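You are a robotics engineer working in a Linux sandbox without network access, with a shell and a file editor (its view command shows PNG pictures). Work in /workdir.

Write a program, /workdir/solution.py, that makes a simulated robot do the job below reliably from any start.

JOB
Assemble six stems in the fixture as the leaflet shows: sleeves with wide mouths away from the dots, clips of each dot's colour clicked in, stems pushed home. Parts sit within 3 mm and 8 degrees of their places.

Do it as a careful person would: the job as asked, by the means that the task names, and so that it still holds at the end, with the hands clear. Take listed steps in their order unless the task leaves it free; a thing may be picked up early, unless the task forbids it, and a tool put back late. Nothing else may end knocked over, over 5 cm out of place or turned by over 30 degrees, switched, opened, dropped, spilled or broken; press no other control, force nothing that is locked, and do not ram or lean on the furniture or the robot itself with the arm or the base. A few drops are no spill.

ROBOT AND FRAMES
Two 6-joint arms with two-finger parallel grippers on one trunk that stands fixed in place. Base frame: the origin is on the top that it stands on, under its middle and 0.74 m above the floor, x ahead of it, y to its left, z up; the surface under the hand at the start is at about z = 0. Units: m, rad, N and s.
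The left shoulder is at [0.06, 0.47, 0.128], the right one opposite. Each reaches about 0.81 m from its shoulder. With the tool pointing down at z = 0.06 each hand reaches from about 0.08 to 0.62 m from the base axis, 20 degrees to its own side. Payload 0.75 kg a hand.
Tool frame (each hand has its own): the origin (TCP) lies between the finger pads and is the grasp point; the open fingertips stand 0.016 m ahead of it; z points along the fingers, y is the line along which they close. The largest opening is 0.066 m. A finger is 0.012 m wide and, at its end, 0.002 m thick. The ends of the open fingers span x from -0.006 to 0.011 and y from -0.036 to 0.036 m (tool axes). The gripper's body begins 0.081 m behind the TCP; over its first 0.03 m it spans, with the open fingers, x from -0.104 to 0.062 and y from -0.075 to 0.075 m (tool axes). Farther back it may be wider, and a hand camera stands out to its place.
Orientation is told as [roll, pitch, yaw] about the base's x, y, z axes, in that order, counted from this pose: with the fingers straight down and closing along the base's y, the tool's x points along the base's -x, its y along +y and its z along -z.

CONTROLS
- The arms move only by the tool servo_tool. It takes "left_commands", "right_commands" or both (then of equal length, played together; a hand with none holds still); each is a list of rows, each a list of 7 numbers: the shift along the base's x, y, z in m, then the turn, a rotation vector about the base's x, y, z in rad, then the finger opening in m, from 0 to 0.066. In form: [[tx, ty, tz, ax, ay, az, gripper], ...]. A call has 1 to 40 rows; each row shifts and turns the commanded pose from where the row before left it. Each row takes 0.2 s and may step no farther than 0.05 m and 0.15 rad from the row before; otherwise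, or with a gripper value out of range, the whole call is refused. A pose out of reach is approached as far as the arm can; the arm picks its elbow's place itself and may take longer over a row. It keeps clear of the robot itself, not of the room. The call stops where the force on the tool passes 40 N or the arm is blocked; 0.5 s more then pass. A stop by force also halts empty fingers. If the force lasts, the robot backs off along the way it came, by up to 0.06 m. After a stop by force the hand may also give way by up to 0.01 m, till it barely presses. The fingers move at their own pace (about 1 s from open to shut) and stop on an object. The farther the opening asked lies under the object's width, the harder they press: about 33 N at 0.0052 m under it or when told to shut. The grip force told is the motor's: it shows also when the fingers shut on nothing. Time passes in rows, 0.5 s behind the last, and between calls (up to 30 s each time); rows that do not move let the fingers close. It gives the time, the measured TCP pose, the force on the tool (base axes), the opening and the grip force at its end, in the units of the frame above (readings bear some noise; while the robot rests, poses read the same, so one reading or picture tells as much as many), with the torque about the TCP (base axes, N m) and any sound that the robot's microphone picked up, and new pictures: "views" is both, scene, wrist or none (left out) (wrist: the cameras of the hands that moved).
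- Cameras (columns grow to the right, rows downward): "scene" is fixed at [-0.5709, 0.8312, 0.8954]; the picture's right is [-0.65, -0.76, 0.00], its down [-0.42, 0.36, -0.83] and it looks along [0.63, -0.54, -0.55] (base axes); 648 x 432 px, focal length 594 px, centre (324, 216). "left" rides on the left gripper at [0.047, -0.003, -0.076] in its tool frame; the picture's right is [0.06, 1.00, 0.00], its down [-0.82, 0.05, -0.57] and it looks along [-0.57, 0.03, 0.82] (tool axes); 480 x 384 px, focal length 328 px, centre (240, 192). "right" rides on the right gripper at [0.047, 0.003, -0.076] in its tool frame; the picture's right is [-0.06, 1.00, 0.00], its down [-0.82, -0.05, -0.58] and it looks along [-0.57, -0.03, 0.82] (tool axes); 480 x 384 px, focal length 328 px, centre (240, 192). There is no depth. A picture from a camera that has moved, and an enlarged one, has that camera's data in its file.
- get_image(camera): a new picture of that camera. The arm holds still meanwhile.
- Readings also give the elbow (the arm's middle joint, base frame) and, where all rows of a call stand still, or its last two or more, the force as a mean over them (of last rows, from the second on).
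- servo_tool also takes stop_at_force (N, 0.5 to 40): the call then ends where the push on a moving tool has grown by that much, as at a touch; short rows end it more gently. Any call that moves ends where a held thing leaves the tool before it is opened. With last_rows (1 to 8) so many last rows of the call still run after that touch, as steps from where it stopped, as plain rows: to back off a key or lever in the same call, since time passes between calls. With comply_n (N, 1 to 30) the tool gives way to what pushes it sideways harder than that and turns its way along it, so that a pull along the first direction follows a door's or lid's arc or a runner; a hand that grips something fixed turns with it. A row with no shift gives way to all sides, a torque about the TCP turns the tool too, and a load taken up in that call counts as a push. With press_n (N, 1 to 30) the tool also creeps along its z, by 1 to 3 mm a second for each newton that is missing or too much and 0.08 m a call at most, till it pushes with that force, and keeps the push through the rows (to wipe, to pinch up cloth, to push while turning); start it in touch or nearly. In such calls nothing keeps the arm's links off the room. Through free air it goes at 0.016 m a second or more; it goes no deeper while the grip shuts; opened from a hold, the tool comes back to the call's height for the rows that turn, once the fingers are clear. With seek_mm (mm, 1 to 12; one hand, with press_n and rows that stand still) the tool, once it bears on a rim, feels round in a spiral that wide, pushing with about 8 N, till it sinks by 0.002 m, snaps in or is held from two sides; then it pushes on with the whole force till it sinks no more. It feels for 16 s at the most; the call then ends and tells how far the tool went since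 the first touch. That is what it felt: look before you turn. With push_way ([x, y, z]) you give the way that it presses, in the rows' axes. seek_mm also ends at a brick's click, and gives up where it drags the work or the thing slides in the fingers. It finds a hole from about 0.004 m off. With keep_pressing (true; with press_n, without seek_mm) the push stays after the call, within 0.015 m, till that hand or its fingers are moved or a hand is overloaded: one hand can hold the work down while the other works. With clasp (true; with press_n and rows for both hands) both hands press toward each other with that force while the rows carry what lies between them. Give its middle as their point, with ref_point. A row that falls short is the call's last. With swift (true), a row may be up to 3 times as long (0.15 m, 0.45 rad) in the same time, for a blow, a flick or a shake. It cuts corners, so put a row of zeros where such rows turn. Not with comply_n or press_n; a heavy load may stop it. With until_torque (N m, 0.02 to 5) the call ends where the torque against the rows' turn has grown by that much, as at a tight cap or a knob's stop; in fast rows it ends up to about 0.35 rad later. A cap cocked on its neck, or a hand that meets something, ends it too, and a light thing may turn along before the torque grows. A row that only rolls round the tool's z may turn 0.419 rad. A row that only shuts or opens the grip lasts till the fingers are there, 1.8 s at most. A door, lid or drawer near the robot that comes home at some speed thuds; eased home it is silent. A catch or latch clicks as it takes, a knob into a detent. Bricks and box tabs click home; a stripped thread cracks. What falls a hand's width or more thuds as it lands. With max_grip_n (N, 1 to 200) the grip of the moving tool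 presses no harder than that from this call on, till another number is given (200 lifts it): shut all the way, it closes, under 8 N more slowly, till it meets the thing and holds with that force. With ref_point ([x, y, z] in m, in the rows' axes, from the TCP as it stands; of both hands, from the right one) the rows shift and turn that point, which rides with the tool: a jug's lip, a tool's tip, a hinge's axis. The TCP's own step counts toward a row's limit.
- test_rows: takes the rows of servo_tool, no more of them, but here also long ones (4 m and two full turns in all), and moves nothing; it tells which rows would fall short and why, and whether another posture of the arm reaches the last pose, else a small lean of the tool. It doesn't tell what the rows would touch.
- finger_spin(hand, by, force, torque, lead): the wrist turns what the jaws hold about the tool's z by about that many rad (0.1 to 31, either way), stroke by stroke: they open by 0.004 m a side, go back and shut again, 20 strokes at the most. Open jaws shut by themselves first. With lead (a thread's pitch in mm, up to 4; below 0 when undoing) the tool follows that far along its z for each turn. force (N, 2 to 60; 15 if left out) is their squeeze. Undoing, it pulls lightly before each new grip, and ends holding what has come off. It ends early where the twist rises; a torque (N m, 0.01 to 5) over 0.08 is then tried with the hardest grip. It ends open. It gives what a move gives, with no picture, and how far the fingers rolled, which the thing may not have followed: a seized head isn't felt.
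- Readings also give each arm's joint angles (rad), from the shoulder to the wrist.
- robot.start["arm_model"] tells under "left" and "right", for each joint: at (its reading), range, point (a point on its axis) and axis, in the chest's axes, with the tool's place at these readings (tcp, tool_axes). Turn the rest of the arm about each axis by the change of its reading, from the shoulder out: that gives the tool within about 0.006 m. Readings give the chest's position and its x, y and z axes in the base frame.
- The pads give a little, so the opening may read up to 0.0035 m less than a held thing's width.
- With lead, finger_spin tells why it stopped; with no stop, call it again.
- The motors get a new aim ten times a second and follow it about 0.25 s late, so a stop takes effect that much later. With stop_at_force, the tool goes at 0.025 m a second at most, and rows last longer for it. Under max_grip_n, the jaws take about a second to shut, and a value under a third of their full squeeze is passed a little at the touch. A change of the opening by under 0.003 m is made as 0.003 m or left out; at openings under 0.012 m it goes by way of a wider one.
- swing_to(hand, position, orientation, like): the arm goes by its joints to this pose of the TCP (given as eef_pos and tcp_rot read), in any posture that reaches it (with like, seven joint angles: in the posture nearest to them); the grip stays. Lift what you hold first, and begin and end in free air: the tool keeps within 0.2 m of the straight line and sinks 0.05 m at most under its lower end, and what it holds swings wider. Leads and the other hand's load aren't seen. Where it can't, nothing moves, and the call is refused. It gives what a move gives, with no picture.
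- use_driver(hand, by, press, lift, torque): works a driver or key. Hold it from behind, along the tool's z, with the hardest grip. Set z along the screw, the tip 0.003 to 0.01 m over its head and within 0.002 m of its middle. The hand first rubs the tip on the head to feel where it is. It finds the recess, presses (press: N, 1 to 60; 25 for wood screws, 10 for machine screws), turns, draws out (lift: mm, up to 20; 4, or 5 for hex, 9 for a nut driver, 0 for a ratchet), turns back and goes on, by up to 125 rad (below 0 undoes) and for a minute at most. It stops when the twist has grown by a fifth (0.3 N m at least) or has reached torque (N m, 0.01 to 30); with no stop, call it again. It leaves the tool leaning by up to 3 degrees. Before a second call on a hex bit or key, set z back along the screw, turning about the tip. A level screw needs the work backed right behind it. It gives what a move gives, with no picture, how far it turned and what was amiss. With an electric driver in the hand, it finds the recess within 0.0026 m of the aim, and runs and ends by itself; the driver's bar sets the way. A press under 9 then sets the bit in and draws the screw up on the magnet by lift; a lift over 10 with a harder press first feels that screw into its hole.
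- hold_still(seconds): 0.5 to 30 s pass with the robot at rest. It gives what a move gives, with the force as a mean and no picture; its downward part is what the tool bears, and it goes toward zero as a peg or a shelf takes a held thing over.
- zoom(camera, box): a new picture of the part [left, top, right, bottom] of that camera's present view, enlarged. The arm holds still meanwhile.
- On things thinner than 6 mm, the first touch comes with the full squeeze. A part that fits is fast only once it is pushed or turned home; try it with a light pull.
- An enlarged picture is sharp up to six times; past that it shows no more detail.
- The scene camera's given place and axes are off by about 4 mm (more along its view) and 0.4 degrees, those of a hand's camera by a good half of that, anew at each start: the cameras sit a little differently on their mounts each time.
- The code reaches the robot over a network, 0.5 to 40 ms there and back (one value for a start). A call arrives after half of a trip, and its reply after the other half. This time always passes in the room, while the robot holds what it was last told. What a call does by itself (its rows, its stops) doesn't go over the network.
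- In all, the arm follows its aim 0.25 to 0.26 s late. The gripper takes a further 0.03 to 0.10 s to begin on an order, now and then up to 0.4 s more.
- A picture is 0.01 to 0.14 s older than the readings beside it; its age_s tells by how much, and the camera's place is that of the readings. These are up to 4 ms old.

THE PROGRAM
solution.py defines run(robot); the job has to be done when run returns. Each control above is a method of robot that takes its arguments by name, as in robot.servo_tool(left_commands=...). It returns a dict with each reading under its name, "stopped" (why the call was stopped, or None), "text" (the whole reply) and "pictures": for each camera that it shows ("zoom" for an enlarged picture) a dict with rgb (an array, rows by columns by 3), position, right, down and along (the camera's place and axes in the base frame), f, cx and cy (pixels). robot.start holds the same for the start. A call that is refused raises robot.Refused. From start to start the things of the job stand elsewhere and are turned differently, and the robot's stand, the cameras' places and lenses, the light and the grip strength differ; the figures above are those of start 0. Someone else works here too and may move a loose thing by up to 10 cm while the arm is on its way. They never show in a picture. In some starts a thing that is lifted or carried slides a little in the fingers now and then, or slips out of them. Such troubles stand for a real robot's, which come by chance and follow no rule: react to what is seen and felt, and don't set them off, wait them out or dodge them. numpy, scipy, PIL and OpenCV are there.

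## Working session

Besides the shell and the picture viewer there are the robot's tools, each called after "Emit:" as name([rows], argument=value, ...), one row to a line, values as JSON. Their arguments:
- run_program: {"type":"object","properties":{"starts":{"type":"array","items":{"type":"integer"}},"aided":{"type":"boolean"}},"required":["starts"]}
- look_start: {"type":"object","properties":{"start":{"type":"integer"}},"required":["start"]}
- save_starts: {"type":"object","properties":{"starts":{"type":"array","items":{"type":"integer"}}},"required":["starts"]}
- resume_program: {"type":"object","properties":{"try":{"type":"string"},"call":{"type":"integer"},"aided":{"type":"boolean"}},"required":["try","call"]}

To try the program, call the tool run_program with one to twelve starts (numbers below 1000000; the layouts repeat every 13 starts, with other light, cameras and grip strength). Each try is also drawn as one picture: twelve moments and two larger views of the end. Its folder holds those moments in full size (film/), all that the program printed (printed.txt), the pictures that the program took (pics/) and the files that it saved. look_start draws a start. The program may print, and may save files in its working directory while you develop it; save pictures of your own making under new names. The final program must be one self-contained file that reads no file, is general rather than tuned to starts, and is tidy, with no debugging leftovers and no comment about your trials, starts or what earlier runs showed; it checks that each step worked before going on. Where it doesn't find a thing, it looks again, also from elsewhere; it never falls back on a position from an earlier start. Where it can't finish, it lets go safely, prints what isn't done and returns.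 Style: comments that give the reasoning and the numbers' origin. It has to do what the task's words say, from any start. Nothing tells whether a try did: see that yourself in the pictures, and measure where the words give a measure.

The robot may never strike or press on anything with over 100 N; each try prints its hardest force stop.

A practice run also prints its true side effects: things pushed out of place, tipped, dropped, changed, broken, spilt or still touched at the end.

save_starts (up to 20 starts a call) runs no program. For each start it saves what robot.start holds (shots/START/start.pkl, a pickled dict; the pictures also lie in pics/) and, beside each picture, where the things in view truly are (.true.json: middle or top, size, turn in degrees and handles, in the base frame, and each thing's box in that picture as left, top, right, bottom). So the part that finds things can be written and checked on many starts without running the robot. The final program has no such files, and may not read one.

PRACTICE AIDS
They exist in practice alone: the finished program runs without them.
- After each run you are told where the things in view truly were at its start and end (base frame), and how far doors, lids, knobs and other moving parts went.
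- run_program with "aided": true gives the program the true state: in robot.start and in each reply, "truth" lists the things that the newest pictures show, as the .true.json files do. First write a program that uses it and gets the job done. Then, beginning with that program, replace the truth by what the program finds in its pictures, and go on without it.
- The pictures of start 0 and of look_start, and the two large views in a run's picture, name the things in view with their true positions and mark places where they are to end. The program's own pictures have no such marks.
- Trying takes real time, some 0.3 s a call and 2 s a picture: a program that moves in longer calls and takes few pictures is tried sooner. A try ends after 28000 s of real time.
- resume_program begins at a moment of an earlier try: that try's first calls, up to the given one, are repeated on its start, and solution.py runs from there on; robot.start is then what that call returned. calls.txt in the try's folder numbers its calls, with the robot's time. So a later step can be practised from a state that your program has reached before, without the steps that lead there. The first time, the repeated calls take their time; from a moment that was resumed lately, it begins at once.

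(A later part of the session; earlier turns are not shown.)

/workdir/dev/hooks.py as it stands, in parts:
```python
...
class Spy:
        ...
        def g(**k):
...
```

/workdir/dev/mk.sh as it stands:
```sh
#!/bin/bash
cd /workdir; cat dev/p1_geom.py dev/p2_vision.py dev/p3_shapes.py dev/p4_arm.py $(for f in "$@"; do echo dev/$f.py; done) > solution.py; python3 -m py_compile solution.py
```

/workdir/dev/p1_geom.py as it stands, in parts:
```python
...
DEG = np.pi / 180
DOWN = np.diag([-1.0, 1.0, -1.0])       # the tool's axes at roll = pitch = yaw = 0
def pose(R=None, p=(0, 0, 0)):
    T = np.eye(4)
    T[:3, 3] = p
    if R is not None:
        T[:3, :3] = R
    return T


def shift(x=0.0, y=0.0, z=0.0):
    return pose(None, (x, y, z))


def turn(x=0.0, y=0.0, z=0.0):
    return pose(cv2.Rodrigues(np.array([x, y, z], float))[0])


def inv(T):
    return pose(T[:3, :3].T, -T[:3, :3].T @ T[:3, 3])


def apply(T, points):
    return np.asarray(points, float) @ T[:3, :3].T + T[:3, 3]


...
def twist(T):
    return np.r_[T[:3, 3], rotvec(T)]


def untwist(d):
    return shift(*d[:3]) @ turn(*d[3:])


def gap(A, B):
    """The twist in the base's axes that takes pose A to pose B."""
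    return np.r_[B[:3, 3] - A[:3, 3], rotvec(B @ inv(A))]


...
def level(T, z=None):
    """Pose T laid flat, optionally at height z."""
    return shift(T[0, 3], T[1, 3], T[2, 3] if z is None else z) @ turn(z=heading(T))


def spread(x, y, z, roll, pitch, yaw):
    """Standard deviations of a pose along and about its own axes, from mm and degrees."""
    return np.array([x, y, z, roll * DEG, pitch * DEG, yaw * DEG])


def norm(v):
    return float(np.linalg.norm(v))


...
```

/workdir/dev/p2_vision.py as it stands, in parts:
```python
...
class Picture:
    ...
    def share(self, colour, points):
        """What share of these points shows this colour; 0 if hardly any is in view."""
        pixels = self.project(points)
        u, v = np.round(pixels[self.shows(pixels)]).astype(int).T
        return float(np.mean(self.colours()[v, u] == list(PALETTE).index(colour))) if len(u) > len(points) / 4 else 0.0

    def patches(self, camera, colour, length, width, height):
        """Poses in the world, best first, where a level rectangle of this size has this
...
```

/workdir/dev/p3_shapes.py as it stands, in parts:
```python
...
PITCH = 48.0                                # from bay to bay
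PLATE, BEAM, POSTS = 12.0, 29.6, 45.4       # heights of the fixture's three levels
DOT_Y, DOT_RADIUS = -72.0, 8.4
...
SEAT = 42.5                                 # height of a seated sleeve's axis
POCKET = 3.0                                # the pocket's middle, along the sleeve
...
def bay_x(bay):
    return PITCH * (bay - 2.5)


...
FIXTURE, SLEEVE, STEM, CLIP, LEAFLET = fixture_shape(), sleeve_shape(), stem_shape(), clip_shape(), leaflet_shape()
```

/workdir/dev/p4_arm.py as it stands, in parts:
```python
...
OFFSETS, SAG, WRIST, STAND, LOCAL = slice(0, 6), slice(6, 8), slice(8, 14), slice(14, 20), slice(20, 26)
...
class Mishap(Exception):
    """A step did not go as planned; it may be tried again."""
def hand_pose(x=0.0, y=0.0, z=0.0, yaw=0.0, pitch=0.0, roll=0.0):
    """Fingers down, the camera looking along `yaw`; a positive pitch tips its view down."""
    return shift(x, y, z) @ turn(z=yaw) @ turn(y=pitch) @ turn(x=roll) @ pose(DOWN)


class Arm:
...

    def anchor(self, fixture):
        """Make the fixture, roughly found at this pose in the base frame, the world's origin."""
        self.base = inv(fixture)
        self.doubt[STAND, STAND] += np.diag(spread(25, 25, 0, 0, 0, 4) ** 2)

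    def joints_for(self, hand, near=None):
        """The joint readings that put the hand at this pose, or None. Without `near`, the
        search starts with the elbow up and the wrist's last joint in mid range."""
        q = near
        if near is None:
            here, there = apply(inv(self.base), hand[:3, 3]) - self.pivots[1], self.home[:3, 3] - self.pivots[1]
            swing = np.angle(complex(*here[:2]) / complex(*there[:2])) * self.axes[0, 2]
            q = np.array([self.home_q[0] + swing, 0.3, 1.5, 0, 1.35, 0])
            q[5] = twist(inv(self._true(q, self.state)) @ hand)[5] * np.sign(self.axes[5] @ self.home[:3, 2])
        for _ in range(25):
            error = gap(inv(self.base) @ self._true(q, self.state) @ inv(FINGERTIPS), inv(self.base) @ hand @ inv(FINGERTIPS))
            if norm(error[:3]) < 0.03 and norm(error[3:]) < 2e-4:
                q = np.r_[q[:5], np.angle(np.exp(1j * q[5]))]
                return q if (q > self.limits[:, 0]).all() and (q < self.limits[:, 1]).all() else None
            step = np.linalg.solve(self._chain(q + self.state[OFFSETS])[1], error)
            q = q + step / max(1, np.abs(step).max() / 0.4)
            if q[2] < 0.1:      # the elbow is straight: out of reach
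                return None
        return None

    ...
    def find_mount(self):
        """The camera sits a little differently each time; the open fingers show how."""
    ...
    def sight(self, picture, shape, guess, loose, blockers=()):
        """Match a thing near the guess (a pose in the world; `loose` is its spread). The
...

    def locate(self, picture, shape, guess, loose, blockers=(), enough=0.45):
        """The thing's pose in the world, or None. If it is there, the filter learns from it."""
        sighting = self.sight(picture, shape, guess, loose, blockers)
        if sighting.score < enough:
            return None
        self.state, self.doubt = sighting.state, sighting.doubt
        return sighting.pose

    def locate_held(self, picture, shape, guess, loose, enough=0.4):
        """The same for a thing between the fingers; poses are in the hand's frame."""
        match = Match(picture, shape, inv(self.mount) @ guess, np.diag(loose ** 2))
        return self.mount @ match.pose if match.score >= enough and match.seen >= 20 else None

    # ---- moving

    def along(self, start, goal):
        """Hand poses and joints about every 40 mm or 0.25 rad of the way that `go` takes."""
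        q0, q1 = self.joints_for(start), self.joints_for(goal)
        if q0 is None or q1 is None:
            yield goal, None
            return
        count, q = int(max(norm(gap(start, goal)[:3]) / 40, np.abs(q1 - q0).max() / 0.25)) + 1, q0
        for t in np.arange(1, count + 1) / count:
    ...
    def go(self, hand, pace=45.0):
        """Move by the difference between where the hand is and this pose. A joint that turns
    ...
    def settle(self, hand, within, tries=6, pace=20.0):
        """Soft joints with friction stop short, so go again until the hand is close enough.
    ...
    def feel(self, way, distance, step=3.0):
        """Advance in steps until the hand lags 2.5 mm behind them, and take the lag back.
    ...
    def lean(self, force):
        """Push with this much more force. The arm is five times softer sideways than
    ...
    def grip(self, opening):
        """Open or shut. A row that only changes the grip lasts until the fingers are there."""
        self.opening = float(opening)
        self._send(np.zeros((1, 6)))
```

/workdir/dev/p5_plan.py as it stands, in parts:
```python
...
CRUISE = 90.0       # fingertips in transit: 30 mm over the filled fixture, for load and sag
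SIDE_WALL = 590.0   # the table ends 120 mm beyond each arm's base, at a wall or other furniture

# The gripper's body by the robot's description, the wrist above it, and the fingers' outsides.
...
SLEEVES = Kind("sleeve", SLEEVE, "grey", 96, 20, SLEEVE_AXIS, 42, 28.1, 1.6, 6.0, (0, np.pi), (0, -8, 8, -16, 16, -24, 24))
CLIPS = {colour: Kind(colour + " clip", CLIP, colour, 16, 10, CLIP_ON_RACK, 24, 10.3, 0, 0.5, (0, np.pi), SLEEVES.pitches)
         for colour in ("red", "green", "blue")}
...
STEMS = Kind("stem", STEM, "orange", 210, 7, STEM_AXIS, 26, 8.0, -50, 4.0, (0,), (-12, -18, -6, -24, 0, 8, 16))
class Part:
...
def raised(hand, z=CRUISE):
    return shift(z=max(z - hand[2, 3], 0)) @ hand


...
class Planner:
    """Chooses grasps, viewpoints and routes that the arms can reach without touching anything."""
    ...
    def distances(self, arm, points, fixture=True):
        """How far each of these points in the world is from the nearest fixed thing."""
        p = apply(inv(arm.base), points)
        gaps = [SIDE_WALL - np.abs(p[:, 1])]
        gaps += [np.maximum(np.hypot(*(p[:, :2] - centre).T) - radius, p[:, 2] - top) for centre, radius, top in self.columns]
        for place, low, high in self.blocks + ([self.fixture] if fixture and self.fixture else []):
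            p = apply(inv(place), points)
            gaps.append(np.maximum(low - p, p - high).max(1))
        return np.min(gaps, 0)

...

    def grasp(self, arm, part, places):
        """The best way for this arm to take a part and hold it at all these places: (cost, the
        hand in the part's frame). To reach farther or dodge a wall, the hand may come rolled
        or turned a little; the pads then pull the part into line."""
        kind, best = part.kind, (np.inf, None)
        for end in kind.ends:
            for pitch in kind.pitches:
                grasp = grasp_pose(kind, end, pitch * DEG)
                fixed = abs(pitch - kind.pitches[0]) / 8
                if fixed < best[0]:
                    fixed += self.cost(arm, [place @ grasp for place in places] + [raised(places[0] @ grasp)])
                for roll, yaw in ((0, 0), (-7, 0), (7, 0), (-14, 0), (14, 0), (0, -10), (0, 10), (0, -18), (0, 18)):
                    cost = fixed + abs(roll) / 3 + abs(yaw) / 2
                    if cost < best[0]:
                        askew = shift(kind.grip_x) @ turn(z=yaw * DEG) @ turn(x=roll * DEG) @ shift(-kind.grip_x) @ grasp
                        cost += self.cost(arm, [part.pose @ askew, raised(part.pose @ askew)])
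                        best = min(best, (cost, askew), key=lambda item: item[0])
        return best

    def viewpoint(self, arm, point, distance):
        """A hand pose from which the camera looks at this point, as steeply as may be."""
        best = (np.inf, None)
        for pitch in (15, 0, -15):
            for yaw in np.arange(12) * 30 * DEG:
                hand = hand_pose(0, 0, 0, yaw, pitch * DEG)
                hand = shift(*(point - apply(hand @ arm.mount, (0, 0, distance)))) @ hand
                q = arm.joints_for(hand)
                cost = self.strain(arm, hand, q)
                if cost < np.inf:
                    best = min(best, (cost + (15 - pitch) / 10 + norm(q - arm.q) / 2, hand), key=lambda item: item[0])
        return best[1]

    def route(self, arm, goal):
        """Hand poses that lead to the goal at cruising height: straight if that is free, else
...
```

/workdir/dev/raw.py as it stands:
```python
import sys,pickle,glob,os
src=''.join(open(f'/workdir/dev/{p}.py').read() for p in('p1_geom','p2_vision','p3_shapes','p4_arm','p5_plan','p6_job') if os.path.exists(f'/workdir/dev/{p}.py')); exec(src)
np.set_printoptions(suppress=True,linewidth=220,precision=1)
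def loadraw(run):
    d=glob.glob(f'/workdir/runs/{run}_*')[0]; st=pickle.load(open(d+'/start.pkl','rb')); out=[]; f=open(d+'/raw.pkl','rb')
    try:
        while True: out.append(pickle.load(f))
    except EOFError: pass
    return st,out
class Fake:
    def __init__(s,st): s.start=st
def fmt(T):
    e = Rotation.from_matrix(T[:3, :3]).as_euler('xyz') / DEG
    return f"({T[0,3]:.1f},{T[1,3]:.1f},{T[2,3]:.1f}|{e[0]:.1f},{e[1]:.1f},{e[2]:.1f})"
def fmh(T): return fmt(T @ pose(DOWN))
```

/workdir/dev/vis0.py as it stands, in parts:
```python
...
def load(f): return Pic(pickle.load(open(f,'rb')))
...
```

View /workdir/tmp/a.png

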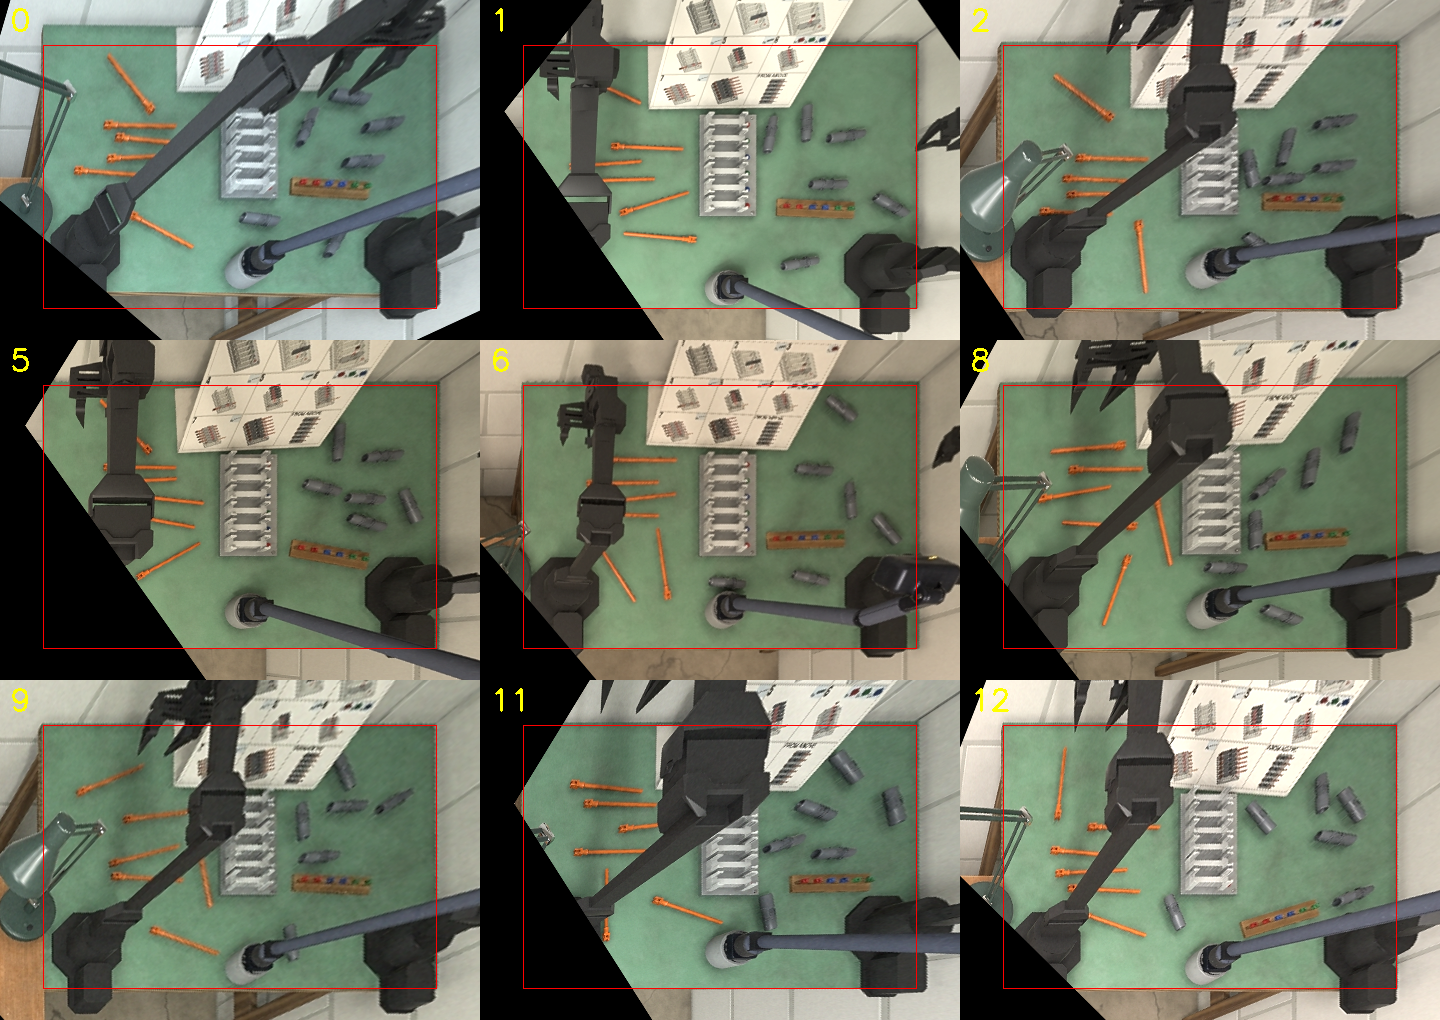

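```bash
cd /workdir && python3 - <<'E'
s=open('dev/p4_arm.py').read()
a=s.index("    def anchor"); b=s.index("    def joints_for")
s=s[:a]+'''    def anchor(self, base, loose):
        """Move the world's origin: the robot's base frame lies at this pose in it, this surely."""
        self.base = base
        self.doubt[STAND, STAND] += np.diag(loose ** 2)

'''+s[b:]
a=s.index("    def locate(self"); b=s.index("    def locate_held")
s=s[:a]+'''    def locate(self, picture, shape, guesses, loose, blockers=(), enough=0.45):
        """The thing's pose in the world, from the guess that fits best, or None. If it is
        there, the filter learns from it."""
        best = max((self.sight(picture, shape, guess, loose, blockers) for guess in guesses), key=lambda s: s.merit)
        if best.score < enough:
            return None
        self.state, self.doubt = best.state, best.doubt
        self.base, self.state[STAND] = untwist(self.state[STAND]) @ self.base, 0
        return best.pose

'''+s[b:]
s=s.replace('''    # ---- moving
''','''    def aimed(self, hand, point):
        """This pose slid sideways until the point shows just short of the fingertips, in the
        part of the picture that the fingers leave free (5 to 25 degrees off the hand's z)."""
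        eye, ray = apply(hand, self.mount[:3, 3]), hand[:3, :3] @ (-np.tan(17 * DEG), 0, 1)
        return shift(*(point - eye - ray * (point[2] - eye[2]) / ray[2])) @ hand

    # ---- moving
''')
open('dev/p4_arm.py','w').write(s)
s=open('dev/p5_plan.py').read()
s=s.replace('''SIDE_WALL = 590.0   # the table ends 120 mm beyond each arm's base, at a wall or other furniture
''','''OWN_SIDE = 590.0    # the table's half width; a wall or other furniture stands beyond
FAR_SIDE = 320.0    # the other arm waits beyond this
''')
s=s.replace('''        p = apply(inv(arm.base), points)
        gaps = [SIDE_WALL - np.abs(p[:, 1])]
''','''        p, outwards = apply(inv(arm.base), points), points[:, 1] * np.sign(arm.pivots[0, 1])
        gaps = [OWN_SIDE - outwards, FAR_SIDE + outwards]
''')
s=s.replace('''    def viewpoint(self, arm, point, distance):
        """A hand pose from which the camera looks at this point, as steeply as may be."""
        best = (np.inf, None)
        for pitch in (15, 0, -15):
            for yaw in np.arange(12) * 30 * DEG:
                hand = hand_pose(0, 0, 0, yaw, pitch * DEG)''','''    def viewpoint(self, arm, point, distance, yaws=range(0, 360, 30)):
        """A hand pose from which the camera looks at this point, as steeply as may be, or None."""
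        best = (np.inf, None)
        for pitch in (15, 0, -15):
            for yaw in yaws:
                hand = hand_pose(0, 0, 0, yaw * DEG, pitch * DEG)''')
s=s.replace('''    def grasp(self, arm''','''    def easiest(self, arm, hands):
        """The first of these poses that is easy, else the least hard."""
        return min(hands, key=lambda hand: max(self.cost(arm, [hand]), 3))

    def grasp(self, arm''')
open('dev/p5_plan.py','w').write(s)
E
cat > dev/p6_job.py <<'E'


# ----------------------------------------------------------------------------- the job

UP = np.array([0, 0, 1.0])
EXACT = np.zeros(6)
HOME = 32.5         # a stem's middle along its sleeve when its collar meets the wide mouth
BORE_PLAY = 2.5     # the bore is this much wider than the stem all round, so the stem lies low
CLIP_SEAT = 12.5    # a clip's middle over the sleeve's axis
PUSH = 10


def seat_of(bay):
    """A sleeve's place: its narrow end, and with it the clip's roller, towards the dot."""
    return shift(bay_x(bay), 0, SEAT) @ turn(z=-90 * DEG)


def near(seen, wanted, limits):
    return seen is not None and (np.abs(twist(inv(wanted) @ seen)) < limits).all()


def pinched(held, x):
    """Where a part ends up in the hand's frame once the pads have closed on it at x."""
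    along, side = held[:3, 0] * (1, 0, 1) / norm(held[[0, 2], 0]), np.array([0, np.sign(held[1, 1]), 0])
    return pose(np.c_[along, side, np.cross(along, side)], apply(held, (x, 0, 0)) * (1, 0, 1)) @ shift(-x)


class Job:
    def __init__(self, robot):
        self.arms = [Arm(robot, "right"), Arm(robot, "left")]
        self.plan = Planner(self.arms)
        self.busy = None                    # the one arm that is not parked
        self.loose = []                     # parts seen lying about
        self.dots = [None] * 6
        self.built = {}                     # (bay, shape): pose of each part in the fixture

    # ---- getting about

    def park(self, arm):
        arm.opening = 66.0
        self.move(arm, arm.base @ hand_pose(400, np.sign(arm.pivots[0, 1]) * 430, 200))

    def move(self, arm, goal):
        """Up, across and down."""
        for hand in self.plan.route(arm, goal) + [goal]:
            error = gap(arm.hand, hand)
            if norm(error[:3]) > 8 or norm(error[3:]) > 3 * DEG:
                arm.go(hand)

    def travel(self, arm, goal):
        if self.busy not in (None, arm):
            self.park(self.busy)
        self.busy = arm
        self.move(arm, goal)

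    def view(self, arm, point, distance, **options):
        """A picture of this point, or None if this arm can't get one."""
        hand = self.plan.viewpoint(arm, np.array(point, float), distance, **options)
        if hand is None:
            return None
        arm.opening = 66.0
        self.travel(arm, hand)
        return arm.picture()

    def blockers(self, arm, but=None):
        """All that may hide a part of the fixture, or of the part (bay, shape) in it."""
        things = [(key[1], place) for key, place in self.built.items() if key != but]
        if but:
            things = [(shape, place) for shape, place in things if abs(place[0, 3] - bay_x(but[0])) < 1.5 * PITCH]
            things.append((FIXTURE, np.eye(4)))
        return things + ([(arm.load.kind.shape, arm.hand @ arm.held)] if arm.load else [])

    def see_fixture(self, arm, picture):
        return arm.locate(picture, FIXTURE, [np.eye(4)], EXACT, self.blockers(arm)) is not None

    def see_built(self, arm, picture, key, guesses, loose):
        """Where a part in the fixture is now; it is remembered if found."""
        place = arm.locate(picture, key[1], guesses, loose, self.blockers(arm, key))
        if place is not None:
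            self.built[key] = place
        return place

    # ---- finding things

    def spots(self, arm):
        """Points that, seen from 380 mm, cover this arm's half of the table."""
        side = np.sign(arm.pivots[0, 1])
        return [apply(arm.base, (x, side * y, 0)) for x, y in ((310, 200), (530, 260), (530, 440), (290, 420), (90, 270), (110, 70))]

    def find_fixture(self):
        """Make the fixture the world's origin. Both arms have to reach it, so begin between them."""
        for arm in self.arms:
            for point in [(330, 0, 0)] + self.spots(arm):
                picture = self.view(arm, point, 380)
                for patch in picture.patches(arm.camera, "grey", 295, 165, PLATE)[:3] if picture else []:
                    best = max((arm.sight(picture, FIXTURE, level(patch, 0) @ turn(z=end), spread(10, 10, 0, 0, 0, 3))
                                for end in (0, np.pi)), key=lambda s: s.merit)
                    if best.score > 0.5:
                        return arm, level(best.pose)
        raise Mishap("the fixture is nowhere to be seen")

    def calibrate(self, arm):
        """Show the filter the fixture from several sides, and read the dots meanwhile."""
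        facing, seen = -np.sign(arm.pivots[0, 1]), 0
        for x, distance, yaw in ((0, 330, 90), (-40, 250, 30), (40, 210, 75), (-80, 220, -15)):
            picture = self.view(arm, (x, -facing * 30, BEAM), distance, yaws=facing * (yaw + np.array([0, 15])))
            if picture and self.see_fixture(arm, picture):
                seen += 1
                self.read_dots(arm, picture)
        if seen < 2:
            raise Mishap(f"the {arm.side} camera does not make out the fixture")

    def read_dots(self, arm, picture):
        disc = np.array([(x, y, 0) for x in (-4, 0, 4) for y in (-4, 0, 4)])
        for bay in range(6):
            points = apply(inv(arm.camera), disc + (bay_x(bay), DOT_Y, PLATE))
            for colour in CLIPS:
                if picture.share(colour, points) > 0.85:
                    self.dots[bay] = colour

    def find_leaflet(self, arm):
        """It stands right behind the fixture, and the wall 40 mm behind its top. Until it is
        found, all of that strip counts as taken."""
        picture = self.view(arm, (230, 0, 60), 480, yaws=(-30, -15, 0, 15, 30))
        place = picture and arm.locate(picture, LEAFLET, [shift(175)], spread(8, 25, 0.5, 0.2, 0.5, 3))
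        if place is not None:
            self.plan.blocks = [(place @ turn(y=30 * DEG), (0, -210, 0), (60, 210, 304)),
                                (shift(365), (0, -2000, 0), (500, 2000, 2000))]

    def scan(self, arm, picture, kinds):
        """Add the parts of these kinds that lie on the table in this picture to the list."""
        for kind in kinds:
            for patch in picture.patches(arm.camera, kind.colour, kind.length, kind.width, kind.height)[:8]:
                if self.plan.distances(arm, patch[None, :3, 3])[0] < 0:
                    continue
                loose = spread(2 + kind.length / 30, 3, 0.3, 0.5, 0.3, 1 + 200 / kind.length)
                best = max((arm.sight(picture, kind.shape, patch @ turn(z=end), loose) for end in (0, np.pi)),
                           key=lambda s: s.merit)
                same = [part for part in self.loose if part.kind is kind and
                        (np.abs(apply(inv(part.pose), best.pose[:3, 3])[:2]) < (kind.length * 0.4 + 12, 20)).all()]
                if best.score > 0.35 and all(part.score < best.score for part in same):
                    self.loose = [part for part in self.loose if part not in same]
                    self.loose.append(Part(kind, level(best.pose, kind.height), best.score))

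    def survey(self, arm):
        for point in self.spots(arm):
            picture = self.view(arm, point, 380)
            if picture:
                self.scan(arm, picture, [SLEEVES, STEMS, *CLIPS.values()])

    def search(self, kind):
        """Look the table over again, from nearer and from between the first viewpoints, until
        a part of this kind turns up."""
        for offset, distance in ((0, 340), (70, 270), (-70, 270)):
            for arm in sorted(self.arms, key=lambda arm: arm is not self.busy):
                for point in self.spots(arm):
                    picture = self.view(arm, point + (offset, offset / 2, 0), distance)
                    if picture:
                        self.scan(arm, picture, [kind])
                    if any(part.kind is kind for part in self.loose):
                        return
        raise Mishap(f"no {kind.name} is to be found")

    def prepare(self):
        for arm in self.arms:
            self.park(arm)
        for arm in self.arms:
            if not (arm.find_mount() or self.view(arm, self.spots(arm)[0], 300) and arm.find_mount()):
                raise Mishap(f"the {arm.side} camera does not make out its fingers")
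        first, fixture = self.find_fixture()
        self.plan.fixture = (np.eye(4), (-150, -100, 0), (150, 68, 60))
        self.plan.blocks = [(shift(165) @ turn(y=30 * DEG), (0, -260, 0), (60, 260, 304)),
                            (shift(365), (0, -2000, 0), (500, 2000, 2000))]
        for arm in self.arms:
            arm.anchor(inv(fixture), spread(25, 25, 0, 0, 0, 4) if arm is first else spread(4, 4, 0, 0, 0, 1))
        for arm in sorted(self.arms, key=lambda arm: arm is not first):
            arm.base = first.base
            self.calibrate(arm)
            if arm is first:
                self.find_leaflet(arm)
            self.survey(arm)
        if None in self.dots:
            raise Mishap("the colours of the dots can't be read")

    # ---- taking a part

    def choose(self, kind, places):
        """A part of this kind, the arm for it and the grasp. The awkward ones go first, to the
        near bays; so do those over which a stem's tip would later stick out."""
        options = []
        for part in [part for part in self.loose if part.kind is kind]:
            for arm in sorted(self.arms, key=lambda arm: norm(apply(arm.base, arm.pivots[0]) - part.pose[:3, 3])):
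                cost, grasp = self.plan.grasp(arm, part, places)
                if cost < np.inf:
                    in_the_way = abs(part.pose[0, 3]) < 200 and abs(part.pose[1, 3]) < 190
                    options.append((cost + 20 * in_the_way + 100 * (not part.flat), part, arm, grasp))
                    break
            else:
                self.loose.remove(part)
        return max(options, key=lambda option: option[0])[1:] if options else None

    def pick(self, kind, places):
        """One try at taking a part; returns the arm if it has one."""
        choice = self.choose(kind, places)
        if choice is None:
            return self.search(kind)
        part, arm, grasp = choice
        self.loose.remove(part)
        planned, arm.opening = part.pose, 66.0
        self.travel(arm, raised(planned @ grasp))
        for loose, ends in (((7, 7, 4), (0, np.pi)), ((2, 2, 2), (0,))):
            loose = spread(*loose[:2], *((0.3, 0.5, 0.3) if part.flat else (2, 6, 3)), loose[2])
            place = arm.locate(arm.picture(), kind.shape, [part.pose @ turn(z=end) for end in ends], loose)
            if place is None:
                # It has been moved, or it was something else; look round from farther off.
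                picture = self.view(arm, part.pose[:3, 3], 300)
                return picture and self.scan(arm, picture, [kind])
            part.pose = place
            if not near(place, planned, spread(15, 15, 15, 15, 15, 8)):
                return self.loose.append(part)      # plan anew
            if len(ends) > 1:
                arm.go(shift(z=30) @ place @ grasp)
        self.loose.append(part)                     # in case the grasp fails
        self.close_on(arm, part, grasp)
        self.loose.remove(part)
        return arm

    def close_on(self, arm, part, grasp):
        kind, hand = part.kind, part.pose @ grasp
        arm.opening = kind.opening
        arm.go(shift(z=12) @ hand, 8)
        arm.settle(shift(z=8) @ hand, (1.5, 3))
        if kind is STEMS and part.flat:
            # A thin rod's picture tells little about its height, so feel for the table.
            arm.feel(-UP, 20)
            part.pose = shift(z=arm.hand[2, 3] - hand[2, 3] + 1) @ part.pose
        else:
            arm.settle(hand, (1.5, 1.0))
        arm.grip(0)
        if abs(arm.width - kind.gripped) > 1.5:
            arm.grip(kind.opening)
            raise Mishap(f"the fingers did not close on the {kind.name}")
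        arm.load, arm.held = part, pinched(inv(arm.hand) @ part.pose, kind.grip_x)
        arm.go(raised(arm.hand), 25)

    def fetch(self, kind, places):
        """The arm that holds a part of this kind, fetching one unless it still does."""
        if self.busy.load:
            return self.busy
        for _ in range(12):
            arm = self.pick(kind, places)
            if arm:
                return arm
        raise Mishap(f"no {kind.name} can be taken")

    def see_load(self, arm, picture, loose):
        kind = arm.load.kind
        if abs(arm.width - kind.gripped) > 1.5:
            raise Mishap(f"the {kind.name} has slipped out")
        held = arm.locate_held(picture, kind.shape, arm.held, loose)
        if held is None:
            raise Mishap(f"the {kind.name} can't be made out between the fingers")
        arm.held = held

    def bring(self, arm, place, bay, height):
        """Carry the load over its place and take bearings from a row of the bay's posts."""
        hand = shift(z=height) @ place @ inv(arm.held)
        hands = [arm.aimed(hand, np.array([bay_x(bay), y, POSTS])) for y in (-48, 48)]
        self.travel(arm, self.plan.easiest(arm, sorted(hands, key=lambda other: norm(gap(hand, other))) + [hand]))
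        picture = arm.picture()
        self.see_load(arm, picture, spread(2, 0.7, 2, 3, 4, 1.5))
        if not self.see_fixture(arm, picture):
            raise Mishap("the fixture can't be made out")
        return picture

    def let_go(self, arm, rise):
        arm.grip(arm.load.kind.opening)
        arm.load = None
        arm.go(shift(z=rise) @ arm.hand, 15)

    def look_at(self, arm, point, z):
        """Open wide, rise to this height and take a picture of the point."""
        arm.opening = 66.0
        hand = shift(z=z - arm.hand[2, 3]) @ arm.hand
        arm.go(self.plan.easiest(arm, [arm.aimed(hand, point), hand]))
        picture = arm.picture()
        self.see_fixture(arm, picture)
        return picture

    # ---- the three steps

    def fit_sleeve(self, bay):
        seat = seat_of(bay)
        arm = self.fetch(SLEEVES, [seat])
        self.bring(arm, seat, bay, 50)
        hand = seat @ inv(arm.held)
        arm.go(shift(z=26) @ hand, 25)
        # The cradle leaves 0.7 mm at the ends and 1.1 at the sides; its posts meet the sleeve 11 mm up.
        arm.settle(shift(z=16) @ hand, (0.5, 3), 8)
        for z in (8, 1, -1):
            arm.go(shift(z=z) @ hand, 4)
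        if arm.hand[2, 3] - hand[2, 3] > 3:
            raise Mishap("the sleeve is caught on the posts")
        self.let_go(arm, 30)
        picture = self.look_at(arm, seat[:3, 3] - 15 * arm.hand[:3, 2] * 0 + 20 * arm.hand[:3, 0] * (1, 1, 0), CRUISE)
        self.check_sleeve(arm, picture, bay)

    def check_sleeve(self, arm, picture, bay):
        seat = seat_of(bay)
        place = self.see_built(arm, picture, (bay, SLEEVE), [seat], spread(1.5, 1.5, 1.5, 8, 2, 2))
        if not near(place, seat, spread(2, 2, 2.5, 6, 2.5, 2.5)):
            self.built.pop((bay, SLEEVE), None)
            self.loose.append(Part(SLEEVES, seat if place is None else place, flat=False))
            raise Mishap("the sleeve does not sit in its cradle")

    def fit_clip(self, bay):
        kind, key, pocket = CLIPS[self.dots[bay]], (bay, SLEEVE), shift(POCKET, 0, CLIP_SEAT)
        arm = self.fetch(kind, [self.built[key] @ pocket])
        picture = self.bring(arm, self.built[key] @ pocket, bay, 35)
        self.see_built(arm, picture, key, [self.built[key]], spread(0.7, 0.7, 0.3, 1.5, 0.3, 0.5))
        arm.go(shift(z=14) @ self.built[key] @ pocket @ inv(arm.held), 20)
        arm.settle(shift(z=8) @ self.built[key] @ pocket @ inv(arm.held), (1.5, 2))
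        picture = arm.picture()
        self.see_load(arm, picture, spread(0.7, 0.3, 0.5, 1, 2, 1))
        self.see_built(arm, picture, key, [self.built[key]], spread(0.5, 0.5, 0.3, 1, 0.3, 0.3))
        # The pocket leaves 1 mm all round, and its rim meets the clip 3 mm up.
        place = self.built[key] @ pocket
        arm.settle(shift(z=6) @ place @ inv(arm.held), (0.5, 2), 8)
        arm.sounds = ""
        for z in (3, 0.5):
            arm.go(shift(z=z) @ place @ inv(arm.held), 4)
        self.let_go(arm, 14)
        picture = arm.picture()
        self.see_built(arm, picture, key, [self.built[key]], spread(0.7, 0.7, 0.3, 2, 0.3, 0.5))
        place = self.built[key] @ pocket
        clip = arm.locate(picture, CLIP, [place], spread(1, 1, 1.5, 4, 4, 4))
        if not near(clip, place, spread(1.8, 1.8, 3, 9, 9, 9)):
            self.loose.append(Part(kind, place if clip is None else clip, flat=False))
            raise Mishap("the clip does not lie in its pocket")
        if "snap" not in arm.sounds and not self.press(arm, clip):
            self.loose.append(Part(kind, clip, flat=False))
            raise Mishap("the clip has not clicked in")
        self.built[bay, CLIP] = place
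        arm.go(shift(z=25) @ arm.hand, 15)

    def press(self, arm, clip):
        """Press on the clip with the shut fingertips, 4 N more at a time, until it clicks. In
        the grip it would only slide."""
        hand = arm.hand
        corner = max(((x, 0, 0) for x in (-5, 5)), key=lambda c: -apply(hand, c)[2])
        corner = np.array(corner) * min(1, abs(hand[2, 0]) / 0.1)
        hand = shift(*(apply(clip, (0, 0, 3.5)) - apply(hand, corner))) @ hand
        arm.grip(0)
        arm.settle(shift(z=4.5) @ hand, (1, 2))
        arm.go(shift(z=-0.5) @ hand, 4)
        force = 0
        while force < 32 and "snap" not in arm.sounds:
            arm.lean(-4 * UP)
            force += 4
        arm.lean(force * UP)
        return "snap" in arm.sounds

    def fit_stem(self, bay):
        key = (bay, SLEEVE)

        def stem_at(tip):
            # Aim 1 mm high: a sleeve that is lifted falls back, one that is pressed is levered out.
            return level(self.built[key]) @ shift(tip - 108, 0, 1)

        arm = self.fetch(STEMS, [stem_at(85), stem_at(-75)])
        picture = self.bring(arm, stem_at(85), bay, 50)
        self.see_built(arm, picture, key, [self.built[key]], spread(0.7, 0.7, 0.3, 1.5, 0.3, 0.5))
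        arm.go(shift(z=30) @ stem_at(-95) @ inv(arm.held))
        for tip in (-80, -68):
            arm.go(stem_at(tip) @ inv(arm.held), 15)
        picture = arm.picture()
        self.see_load(arm, picture, spread(1, 0.5, 0.7, 1, 1, 0.7))
        self.see_built(arm, picture, key, [self.built[key]], spread(0.5, 0.5, 0.3, 1, 0.3, 0.3))
        # Only ever forwards: a joint that turns back makes the hand swerve.
        for tip in (-60, -53, -40, -25, -10, 5, 20, 35, 50, 68, 85):
            arm.go(stem_at(tip) @ inv(arm.held), 8)
            if (inv(stem_at(tip)) @ arm.hand @ arm.held)[0, 3] < -5:
                raise Mishap("the stem is stuck")
        self.let_go(arm, 18)
        self.push_home(arm, bay)

    def push_home(self, arm, bay):
        """Push the head with the fingers' front edges, which leaves the stem free to follow the bore."""
        axis = level(self.built[bay, SLEEVE])

        def hand_at(x, z=-BORE_PLAY - 2):
            return axis @ hand_pose(x, 0, z, 0, -20 * DEG)

        arm.opening = 6.0
        arm.go(hand_at(-170, 14))
        for x in (-158, -145, -128, -111, -97, -88):
            arm.go(hand_at(x), 8)
        forwards = axis[:3, 0]
        arm.sounds = ""
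        arm.feel(forwards, 18)
        arm.lean(PUSH * forwards)
        arm.lean(-PUSH * forwards)
        arm.go(hand_at(-100, 4), 10)
        arm.go(hand_at(-100, 25), 15)
        picture = self.look_at(arm, apply(axis, (-55, 0, 0)), CRUISE)
        self.check_stem(arm, picture, bay)

    def check_stem(self, arm, picture, bay):
        self.built[bay, STEM] = self.built[bay, SLEEVE] @ shift(HOME, 0, -BORE_PLAY)
        self.check_sleeve(arm, picture, bay)
        home = level(self.built[bay, SLEEVE]) @ shift(HOME, 0, -BORE_PLAY)
        place = self.see_built(arm, picture, (bay, STEM), [home], spread(4, 1, 0.3, 8, 0.2, 1))
        if not near(place, home, spread(2, 2.5, 2.5, 7, 4, 4)):
            raise Mishap("the stem is not home")

    # ---- the whole

    def recover(self):
        arm = self.busy
        if arm.load and abs(arm.width - arm.load.kind.gripped) > 1.5:
            arm.load = None
        arm.go(raised(arm.hand), 20)

    def attempt(self, step, bay):
        for _ in range(4):
            try:
                return step(bay)
            except Mishap as mishap:
                print(f"Bay {bay + 1}: {mishap}.")
                self.recover()
        raise Mishap(f"bay {bay + 1} can't be finished")

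    def run(self):
        """The leaflet's order: the nearest bay whole, then five sleeves, five clips, five stems."""
        self.prepare()
        steps = (self.fit_sleeve, self.fit_clip, self.fit_stem)
        for step, bay in [(step, 0) for step in steps] + [(step, bay) for step in steps for bay in range(1, 6)]:
            self.attempt(step, bay)
        self.park(self.busy)


def run(robot):
    Job(robot).run()
E
cat > dev/t_plan.py <<'E'
from raw import *
import json,time
FL=pickle.load(open('tmp/fl.pkl','rb'))
rng=np.random.default_rng(0)
for i in map(int,sys.argv[1:]):
    st=pickle.load(open(f'shots/{i}/start.pkl','rb')); F,Lf=FL[i]; J=Job(Fake(st)); T={}
    for c in['scene','left','right']:
        for t in json.load(open(f'shots/{i}/pics/000_{c}.true.json'))['things']: T[(t['name'],tuple(t['centre']))]=t
    for a in J.arms: a.base=inv(F)
    P=J.plan; P.fixture=(np.eye(4),(-150,-100,0),(150,68,60)); P.blocks=[(Lf@turn(y=30*DEG),(0,-210,0),(60,210,304)),(shift(365),(0,-2000,0),(500,2000,2000))]
    print('==',i,round(F[0,3]),'views',[''.join('.' if P.viewpoint(a,p,380) is not None else 'X' for p in J.spots(a)) for a in J.arms],
      [''.join('.' if P.viewpoint(a,np.array((x,-f*30,BEAM)),d,f*(y+np.array([0,15]))) is not None else 'X' for x,d,y in ((0, 330, 90), (-40, 250, 30), (40, 210, 75), (-80, 220, -15))) for a,f in zip(J.arms,(1,-1))], P.viewpoint(J.arms[0],np.array((230,0,60)),480,(-30,-15,0,15,30)) is not None)
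    for t in T.values():
        n=t['name'].split()[-1]; kind=dict(sleeve=SLEEVES,stem=STEMS,clip=CLIPS['red']).get(n)
        if kind is None: continue
        part=Part(kind,level(inv(F)@shift(*np.array(t['centre'])*1000)@turn(z=t['yaw']*DEG),kind.height)); o=f'{n:6} {fmt(part.pose):40}'; t0=time.time(); bad=False
        for bay in(0,3,5):
            S=seat_of(bay); places=dict(sleeve=[S],clip=[S@shift(3,0,12.5)],stem=[S@shift(-23,0,1),S@shift(-183,0,1)])[n]
            a=min(J.arms,key=lambda a:norm(apply(a.base,a.pivots[0])-part.pose[:3,3])); c,g=P.grasp(a,part,places); o+=f' | {a.side[0]} {c:.1f}'
            bad|=c>6
            if g is not None:
                o+=' '+str((Rotation.from_matrix(g[:3,:3]@DOWN).as_euler('xyz')/DEG).round().astype(int))
                a.q=a.joints_for(raised(part.pose@g)); a.load=part; a.held=pinched(inv(g),kind.grip_x)
                try: r=P.route(a,places[0]@inv(a.held)); o+=' via' if len(r)>2 else ''
                except Mishap: o+=' NOWAY'; bad=True
                a.load=None
        if bad or 'via' in o: print(o,f'{time.time()-t0:.1f}s')
E
python3 dev/t_plan.py 0 1 2 3 4 5 6 7 8 9 10 11 12
```

```text
== 0 309 views ['......', '......'] ['....', '....'] True
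stem   (-188.7,247.7,5.5|0.0,0.0,-117.1)        | l 6.5 [-7 16 -2] | l 6.8 [-7 16 -2] | l 8.0 [-15 -23   6] 0.9s
stem   (248.4,341.1,5.5|0.0,0.0,37.9)           | l 2.2 [ 0 -6  0] via | l 2.2 [ 0 -6  0] via | l 2.3 [  0 -12   0] via 0.7s
== 1 363 views ['......', '......'] ['....', '....'] True
sleeve (-286.9,-229.8,12.5|0.0,0.0,-79.5)       | r 1.4 [  0   8 180] | r 10.0 [-14   0   0] | r inf 0.7s
stem   (-210.8,184.9,5.5|0.0,0.0,85.5)          | l 1.3 [  0 -12   0] via | l 1.3 [  0 -12   0] via | l 3.2 [  0 -12   0] via 1.7s
sleeve (127.3,-246.0,12.5|0.0,0.0,178.5)        | r 1.0 [0 0 0] | r 2.0 [ 0 16  0] | r 5.6 [ 0 24  0] via 0.4s
sleeve (93.3,-138.3,12.5|0.0,0.0,-9.5)          | r 0.0 [  0   0 180] | r 2.9 [  0  -8 180] | r 11.5 [  -8  -24 -177] 0.3s
sleeve (-112.4,-499.2,12.5|0.0,0.0,-119.5)      | r 5.6 [  0  16 180] | r inf | r inf 0.9s
stem   (231.8,344.0,5.5|0.0,0.0,-113.5)         | l 4.5 [7 0 0] | l 4.5 [7 0 0] | l 6.6 [ 14 -12  -3] 0.5s
clip   (-121.6,-261.3,20.0|0.0,0.0,-91.5)       | r 0.0 [  0   0 180] | r 1.9 [0 8 0] | r 6.1 [ 0 24  0] 0.2s
clip   (-123.9,-336.3,20.0|0.0,0.0,-91.5)       | r 1.1 [  0   0 180] | r 2.6 [  0 -16 180] | r 7.1 [ 0 24  0] 0.3s
== 2 312 views ['......', '......'] ['....', '....'] True
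sleeve (-238.8,-158.2,12.5|0.0,0.0,55.1)        | r 0.0 [  0   0 180] via | r 0.7 [0 0 0] | r 4.5 [  0 -16 180] 0.4s
stem   (-269.7,184.7,5.5|0.0,0.0,-172.9)        | l 0.0 [  0 -12   0] via | l 0.0 [  0 -12   0] | l 0.0 [  0 -12   0] 0.2s
stem   (-139.2,381.1,5.5|0.0,0.0,-91.9)         | l inf | l inf | l inf 1.0s
stem   (205.8,360.0,5.5|0.0,0.0,52.1)           | l 0.0 [  0 -12   0] | l 0.0 [  0 -12   0] via | l 0.0 [  0 -12   0] via 1.0s
== 3 363 views ['......', '......'] ['....', '....'] True
sleeve (142.8,-418.9,12.5|0.0,0.0,-106.1)       | r 0.0 [  0   0 180] | r 2.0 [  0 -16 180] | r 6.7 [  0 -24 180] 0.2s
stem   (-256.4,291.1,5.5|0.0,0.0,-112.1)        | l inf | l inf | l inf 0.8s
sleeve (44.9,-403.6,12.5|0.0,0.0,-53.1)         | r 0.0 [  0   0 180] | r 2.0 [ 0 16  0] | r 6.7 [  0 -24 180] 0.2s
sleeve (274.1,-300.2,12.5|0.0,0.0,-16.1)        | r 7.9 [ -7   8 179] | r inf | r inf 0.7s
stem   (277.8,333.8,5.5|0.0,0.0,-54.1)          | l 2.4 [  0 -24   0] via | l 2.4 [  0 -24   0] via | l 2.4 [  0 -24   0] via 0.8s
== 4 316 views ['......', '......'] ['....', '....'] True
stem   (-219.6,196.2,5.5|0.0,0.0,130.3)         | l 0.8 [  0 -12   0] via | l 0.8 [  0 -12   0] | l 0.8 [  0 -12   0] 0.9s
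sleeve (91.7,-494.3,12.5|0.0,0.0,-13.7)         | r 4.5 [   7    8 -179] | r 6.0 [  7   0 180] | r 10.2 [ 15 -16 176] 0.7s
stem   (165.6,377.0,5.5|0.0,0.0,114.3)          | l 0.0 [  0 -12   0] | l 0.0 [  0 -12   0] via | l 0.0 [  0 -12   0] via 1.2s
clip   (-139.1,-327.4,20.0|0.0,0.0,-92.7)       | r 5.3 [   7   16 -178] | r 7.5 [ 14   0 180] | r inf 1.1s
clip   (-137.3,-289.4,20.0|0.0,0.0,-92.7)       | r 2.8 [  0   8 180] | r 5.9 [ 14   0 180] | r 9.9 [ 15 -16 176] 0.7s
== 5 313 views ['......', '......'] ['....', '....'] True
stem   (-160.6,217.4,5.5|0.0,0.0,-60.8)         | l 3.5 [ 0 16  0] | l 3.6 [ 0 16  0] | l 7.0 [0 8 0] 1.0s
stem   (236.9,346.9,5.5|0.0,0.0,43.2)           | l 0.9 [ 0 -6  0] | l 0.9 [ 0 -6  0] via | l 0.9 [ 0 -6  0] via 0.9s
sleeve (185.3,-281.3,12.5|0.0,0.0,176.2)        | r 3.9 [ 0 24  0] via | r 3.2 [ 0 16  0] | r 3.4 [ 0 24  0] via 0.8s
clip   (-138.8,-242.5,20.0|0.0,0.0,-99.8)       | r 0.5 [  0   0 180] | r 2.0 [  0   0 180] | r 11.0 [ 15 -16 176] 0.5s
clip   (-151.6,-317.5,20.0|0.0,0.0,-99.8)       | r 5.7 [  0  16 180] | r inf | r inf 1.1s
clip   (-144.7,-279.5,20.0|0.0,0.0,-99.8)       | r 2.5 [  0   8 180] | r 6.5 [ 14   0 180] | r inf 0.8s
== 6 319 views ['......', '......'] ['....', '....'] True
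sleeve (-222.8,-257.5,12.5|0.0,0.0,-104.1)      | r 3.1 [  0  16 180] | r 12.9 [14 -8 -2] | r inf 1.3s
stem   (-197.6,319.5,5.5|0.0,0.0,-147.1)        | l 4.4 [  0 -18   0] via | l 4.4 [  0 -18   0] | l 4.4 [  0 -18   0] 0.7s
sleeve (-235.3,-10.5,12.5|0.0,0.0,-95.1)        | r inf | r inf | r inf 0.9s
sleeve (280.0,-348.5,12.5|0.0,0.0,51.9)         | r 7.4 [  14    8 -178] | r inf | r inf 0.9s
== 7 309 views ['......', '......'] ['....', '....'] True
sleeve (-312.4,-242.0,12.5|0.0,0.0,74.1)        | r 2.2 [0 8 0] via | r 1.0 [0 8 0] | r 3.4 [ 0 24  0] 0.4s
sleeve (123.5,-171.1,12.5|0.0,0.0,-63.9)        | r 1.5 [  0   8 180] | r 3.8 [7 0 0] | r 6.5 [  0 -24 180] 0.4s
clip   (-105.3,-286.6,20.0|0.0,0.0,-95.9)       | r 1.0 [  0   8 180] | r 3.6 [-7  0  0] | r 7.7 [ 15 -23 174] 0.5s
clip   (-114.1,-362.6,20.0|0.0,0.0,-95.9)       | r 5.7 [  14    8 -178] | r 8.3 [ 14   0 180] | r inf 0.9s
clip   (-110.2,-324.6,20.0|0.0,0.0,-95.9)       | r 3.4 [  0  16 180] | r 5.7 [ 14  -8 178] | r 11.0 [ 15 -16 176] 0.8s
== 8 326 views ['......', '......'] ['....', '....'] True
sleeve (-202.1,-32.8,12.5|0.0,0.0,-92.0)        | r 3.3 [  0   0 180] | r 3.9 [  0   0 180] | r 6.2 [  8 -24 177] 0.5s
stem   (156.7,361.4,5.5|0.0,0.0,94.0)           | l 0.0 [  0 -12   0] | l 0.0 [  0 -12   0] via | l 0.7 [  0 -12   0] via 0.5s
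sleeve (-340.0,-192.8,12.5|0.0,0.0,-111.0)      | r 0.0 [  0   0 180] via | r 0.1 [0 0 0] | r 4.2 [0 8 0] 0.3s
== 9 350 views ['......', '......'] ['....', '....'] True
sleeve (129.7,-323.8,12.5|0.0,0.0,93.2)         | r 0.0 [  0   0 180] | r 3.1 [  0  -8 180] | r 9.2 [  0 -24 180] 0.2s
sleeve (83.3,-191.0,12.5|0.0,0.0,3.2)           | r 0.0 [  0   0 180] | r 2.2 [  0 -16 180] | r 7.8 [  0 -24 180] 0.2s
sleeve (-280.8,-155.9,12.5|0.0,0.0,-171.8)      | r 0.0 [  0   0 180] | r 2.0 [ 0 16  0] via | r 5.8 [ 0 24  0] via 0.4s
sleeve (231.6,-316.6,12.5|0.0,0.0,-157.8)       | r 6.5 [  8 -24 177] | r 6.5 [  8 -24 177] via | r 10.0 [  8 -24 177] via 0.7s
sleeve (144.0,-465.8,12.5|0.0,0.0,-59.8)        | r 0.9 [  0   0 180] | r 6.8 [  0  -8 180] | r inf 0.4s
stem   (212.8,380.4,5.5|0.0,0.0,-66.8)          | l 0.0 [  0 -12   0] | l 0.0 [  0 -12   0] | l 0.2 [  0 -12   0] via 0.1s
== 10 361 views ['......', '......'] ['....', '....'] True
sleeve (75.5,-160.2,12.5|0.0,0.0,161.0)         | r 0.0 [  0   0 180] | r 1.7 [0 8 0] | r 8.1 [  0 -24 180] 0.2s
sleeve (215.5,-325.3,12.5|0.0,0.0,145.0)        | r 1.0 [  0  -8 180] | r 1.7 [0 8 0] | r 6.9 [  0 -24 180] via 0.3s
stem   (248.8,341.7,5.5|0.0,0.0,-61.0)          | l 0.0 [  0 -12   0] via | l 0.0 [  0 -12   0] via | l 1.4 [  0 -18   0] via 0.3s
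== 11 324 views ['......', '......'] ['....', '....'] True
sleeve (98.2,-499.9,12.5|0.0,0.0,13.8)          | r 5.4 [-7 16 -2] | r 4.5 [-7  8 -1] | r 6.5 [ 0 24  0] 0.4s
stem   (-184.3,343.0,5.5|0.0,0.0,-1.2)          | l inf | l inf | l inf 0.7s
sleeve (-212.7,-129.0,12.5|0.0,0.0,-170.2)      | r 0.5 [  0   0 180] | r 1.6 [0 8 0] via | r 4.6 [ 0 24  0] via 0.4s
clip   (-124.0,-228.2,20.0|0.0,0.0,-89.2)       | r 0.0 [  0   0 180] | r 1.2 [  0  -8 180] | r 6.3 [-8 24 -3] 0.2s
clip   (-123.2,-304.2,20.0|0.0,0.0,-89.2)       | r 2.3 [  0   8 180] | r 5.0 [-7  0  0] | r 8.4 [  8 -24 177] 0.5s
clip   (-124.1,-266.2,20.0|0.0,0.0,-89.2)       | r 0.6 [  0   0 180] | r 2.8 [  0   0 180] | r 7.4 [-8 24 -3] 0.3s
== 12 362 views ['......', '......'] ['....', '....'] True
sleeve (-201.4,76.1,12.5|0.0,0.0,21.7)          | l 0.0 [0 0 0] | l 1.7 [ 0 -8  0] | l 7.3 [  0 -24   0] 0.2s
sleeve (-154.1,-456.1,12.5|0.0,0.0,-69.3)       | r 6.0 [  7   0 180] | r 8.0 [  7 -16 178] | r inf 0.5s
sleeve (79.3,-182.3,12.5|0.0,0.0,38.7)          | r 3.4 [ 0 -8  0] | r 11.1 [-14   8  -2] | r inf 0.3s
stem   (-229.5,258.3,5.5|0.0,0.0,-109.3)        | l 6.9 [-7 16 -2] | l 7.3 [-14   8  -2] | l 10.4 [-14  -6   1] 0.7s
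sleeve (18.2,-404.0,12.5|0.0,0.0,79.7)          | r 0.0 [  0   0 180] | r 2.1 [ 0 16  0] | r inf 0.2s
sleeve (151.4,-365.6,12.5|0.0,0.0,1.7)          | r 1.6 [0 0 0] | r 3.6 [ 0 16  0] via | r inf 0.2s
sleeve (114.9,-454.4,12.5|0.0,0.0,-148.3)       | r 0.0 [  0   0 180] | r 4.1 [  0  -8 180] | r inf 0.3s
stem   (190.2,408.2,5.5|0.0,0.0,-7.3)           | l 0.0 [  0 -12   0] | l 0.0 [  0 -12   0] | l 0.8 [  0 -18   0] via 0.2s
```

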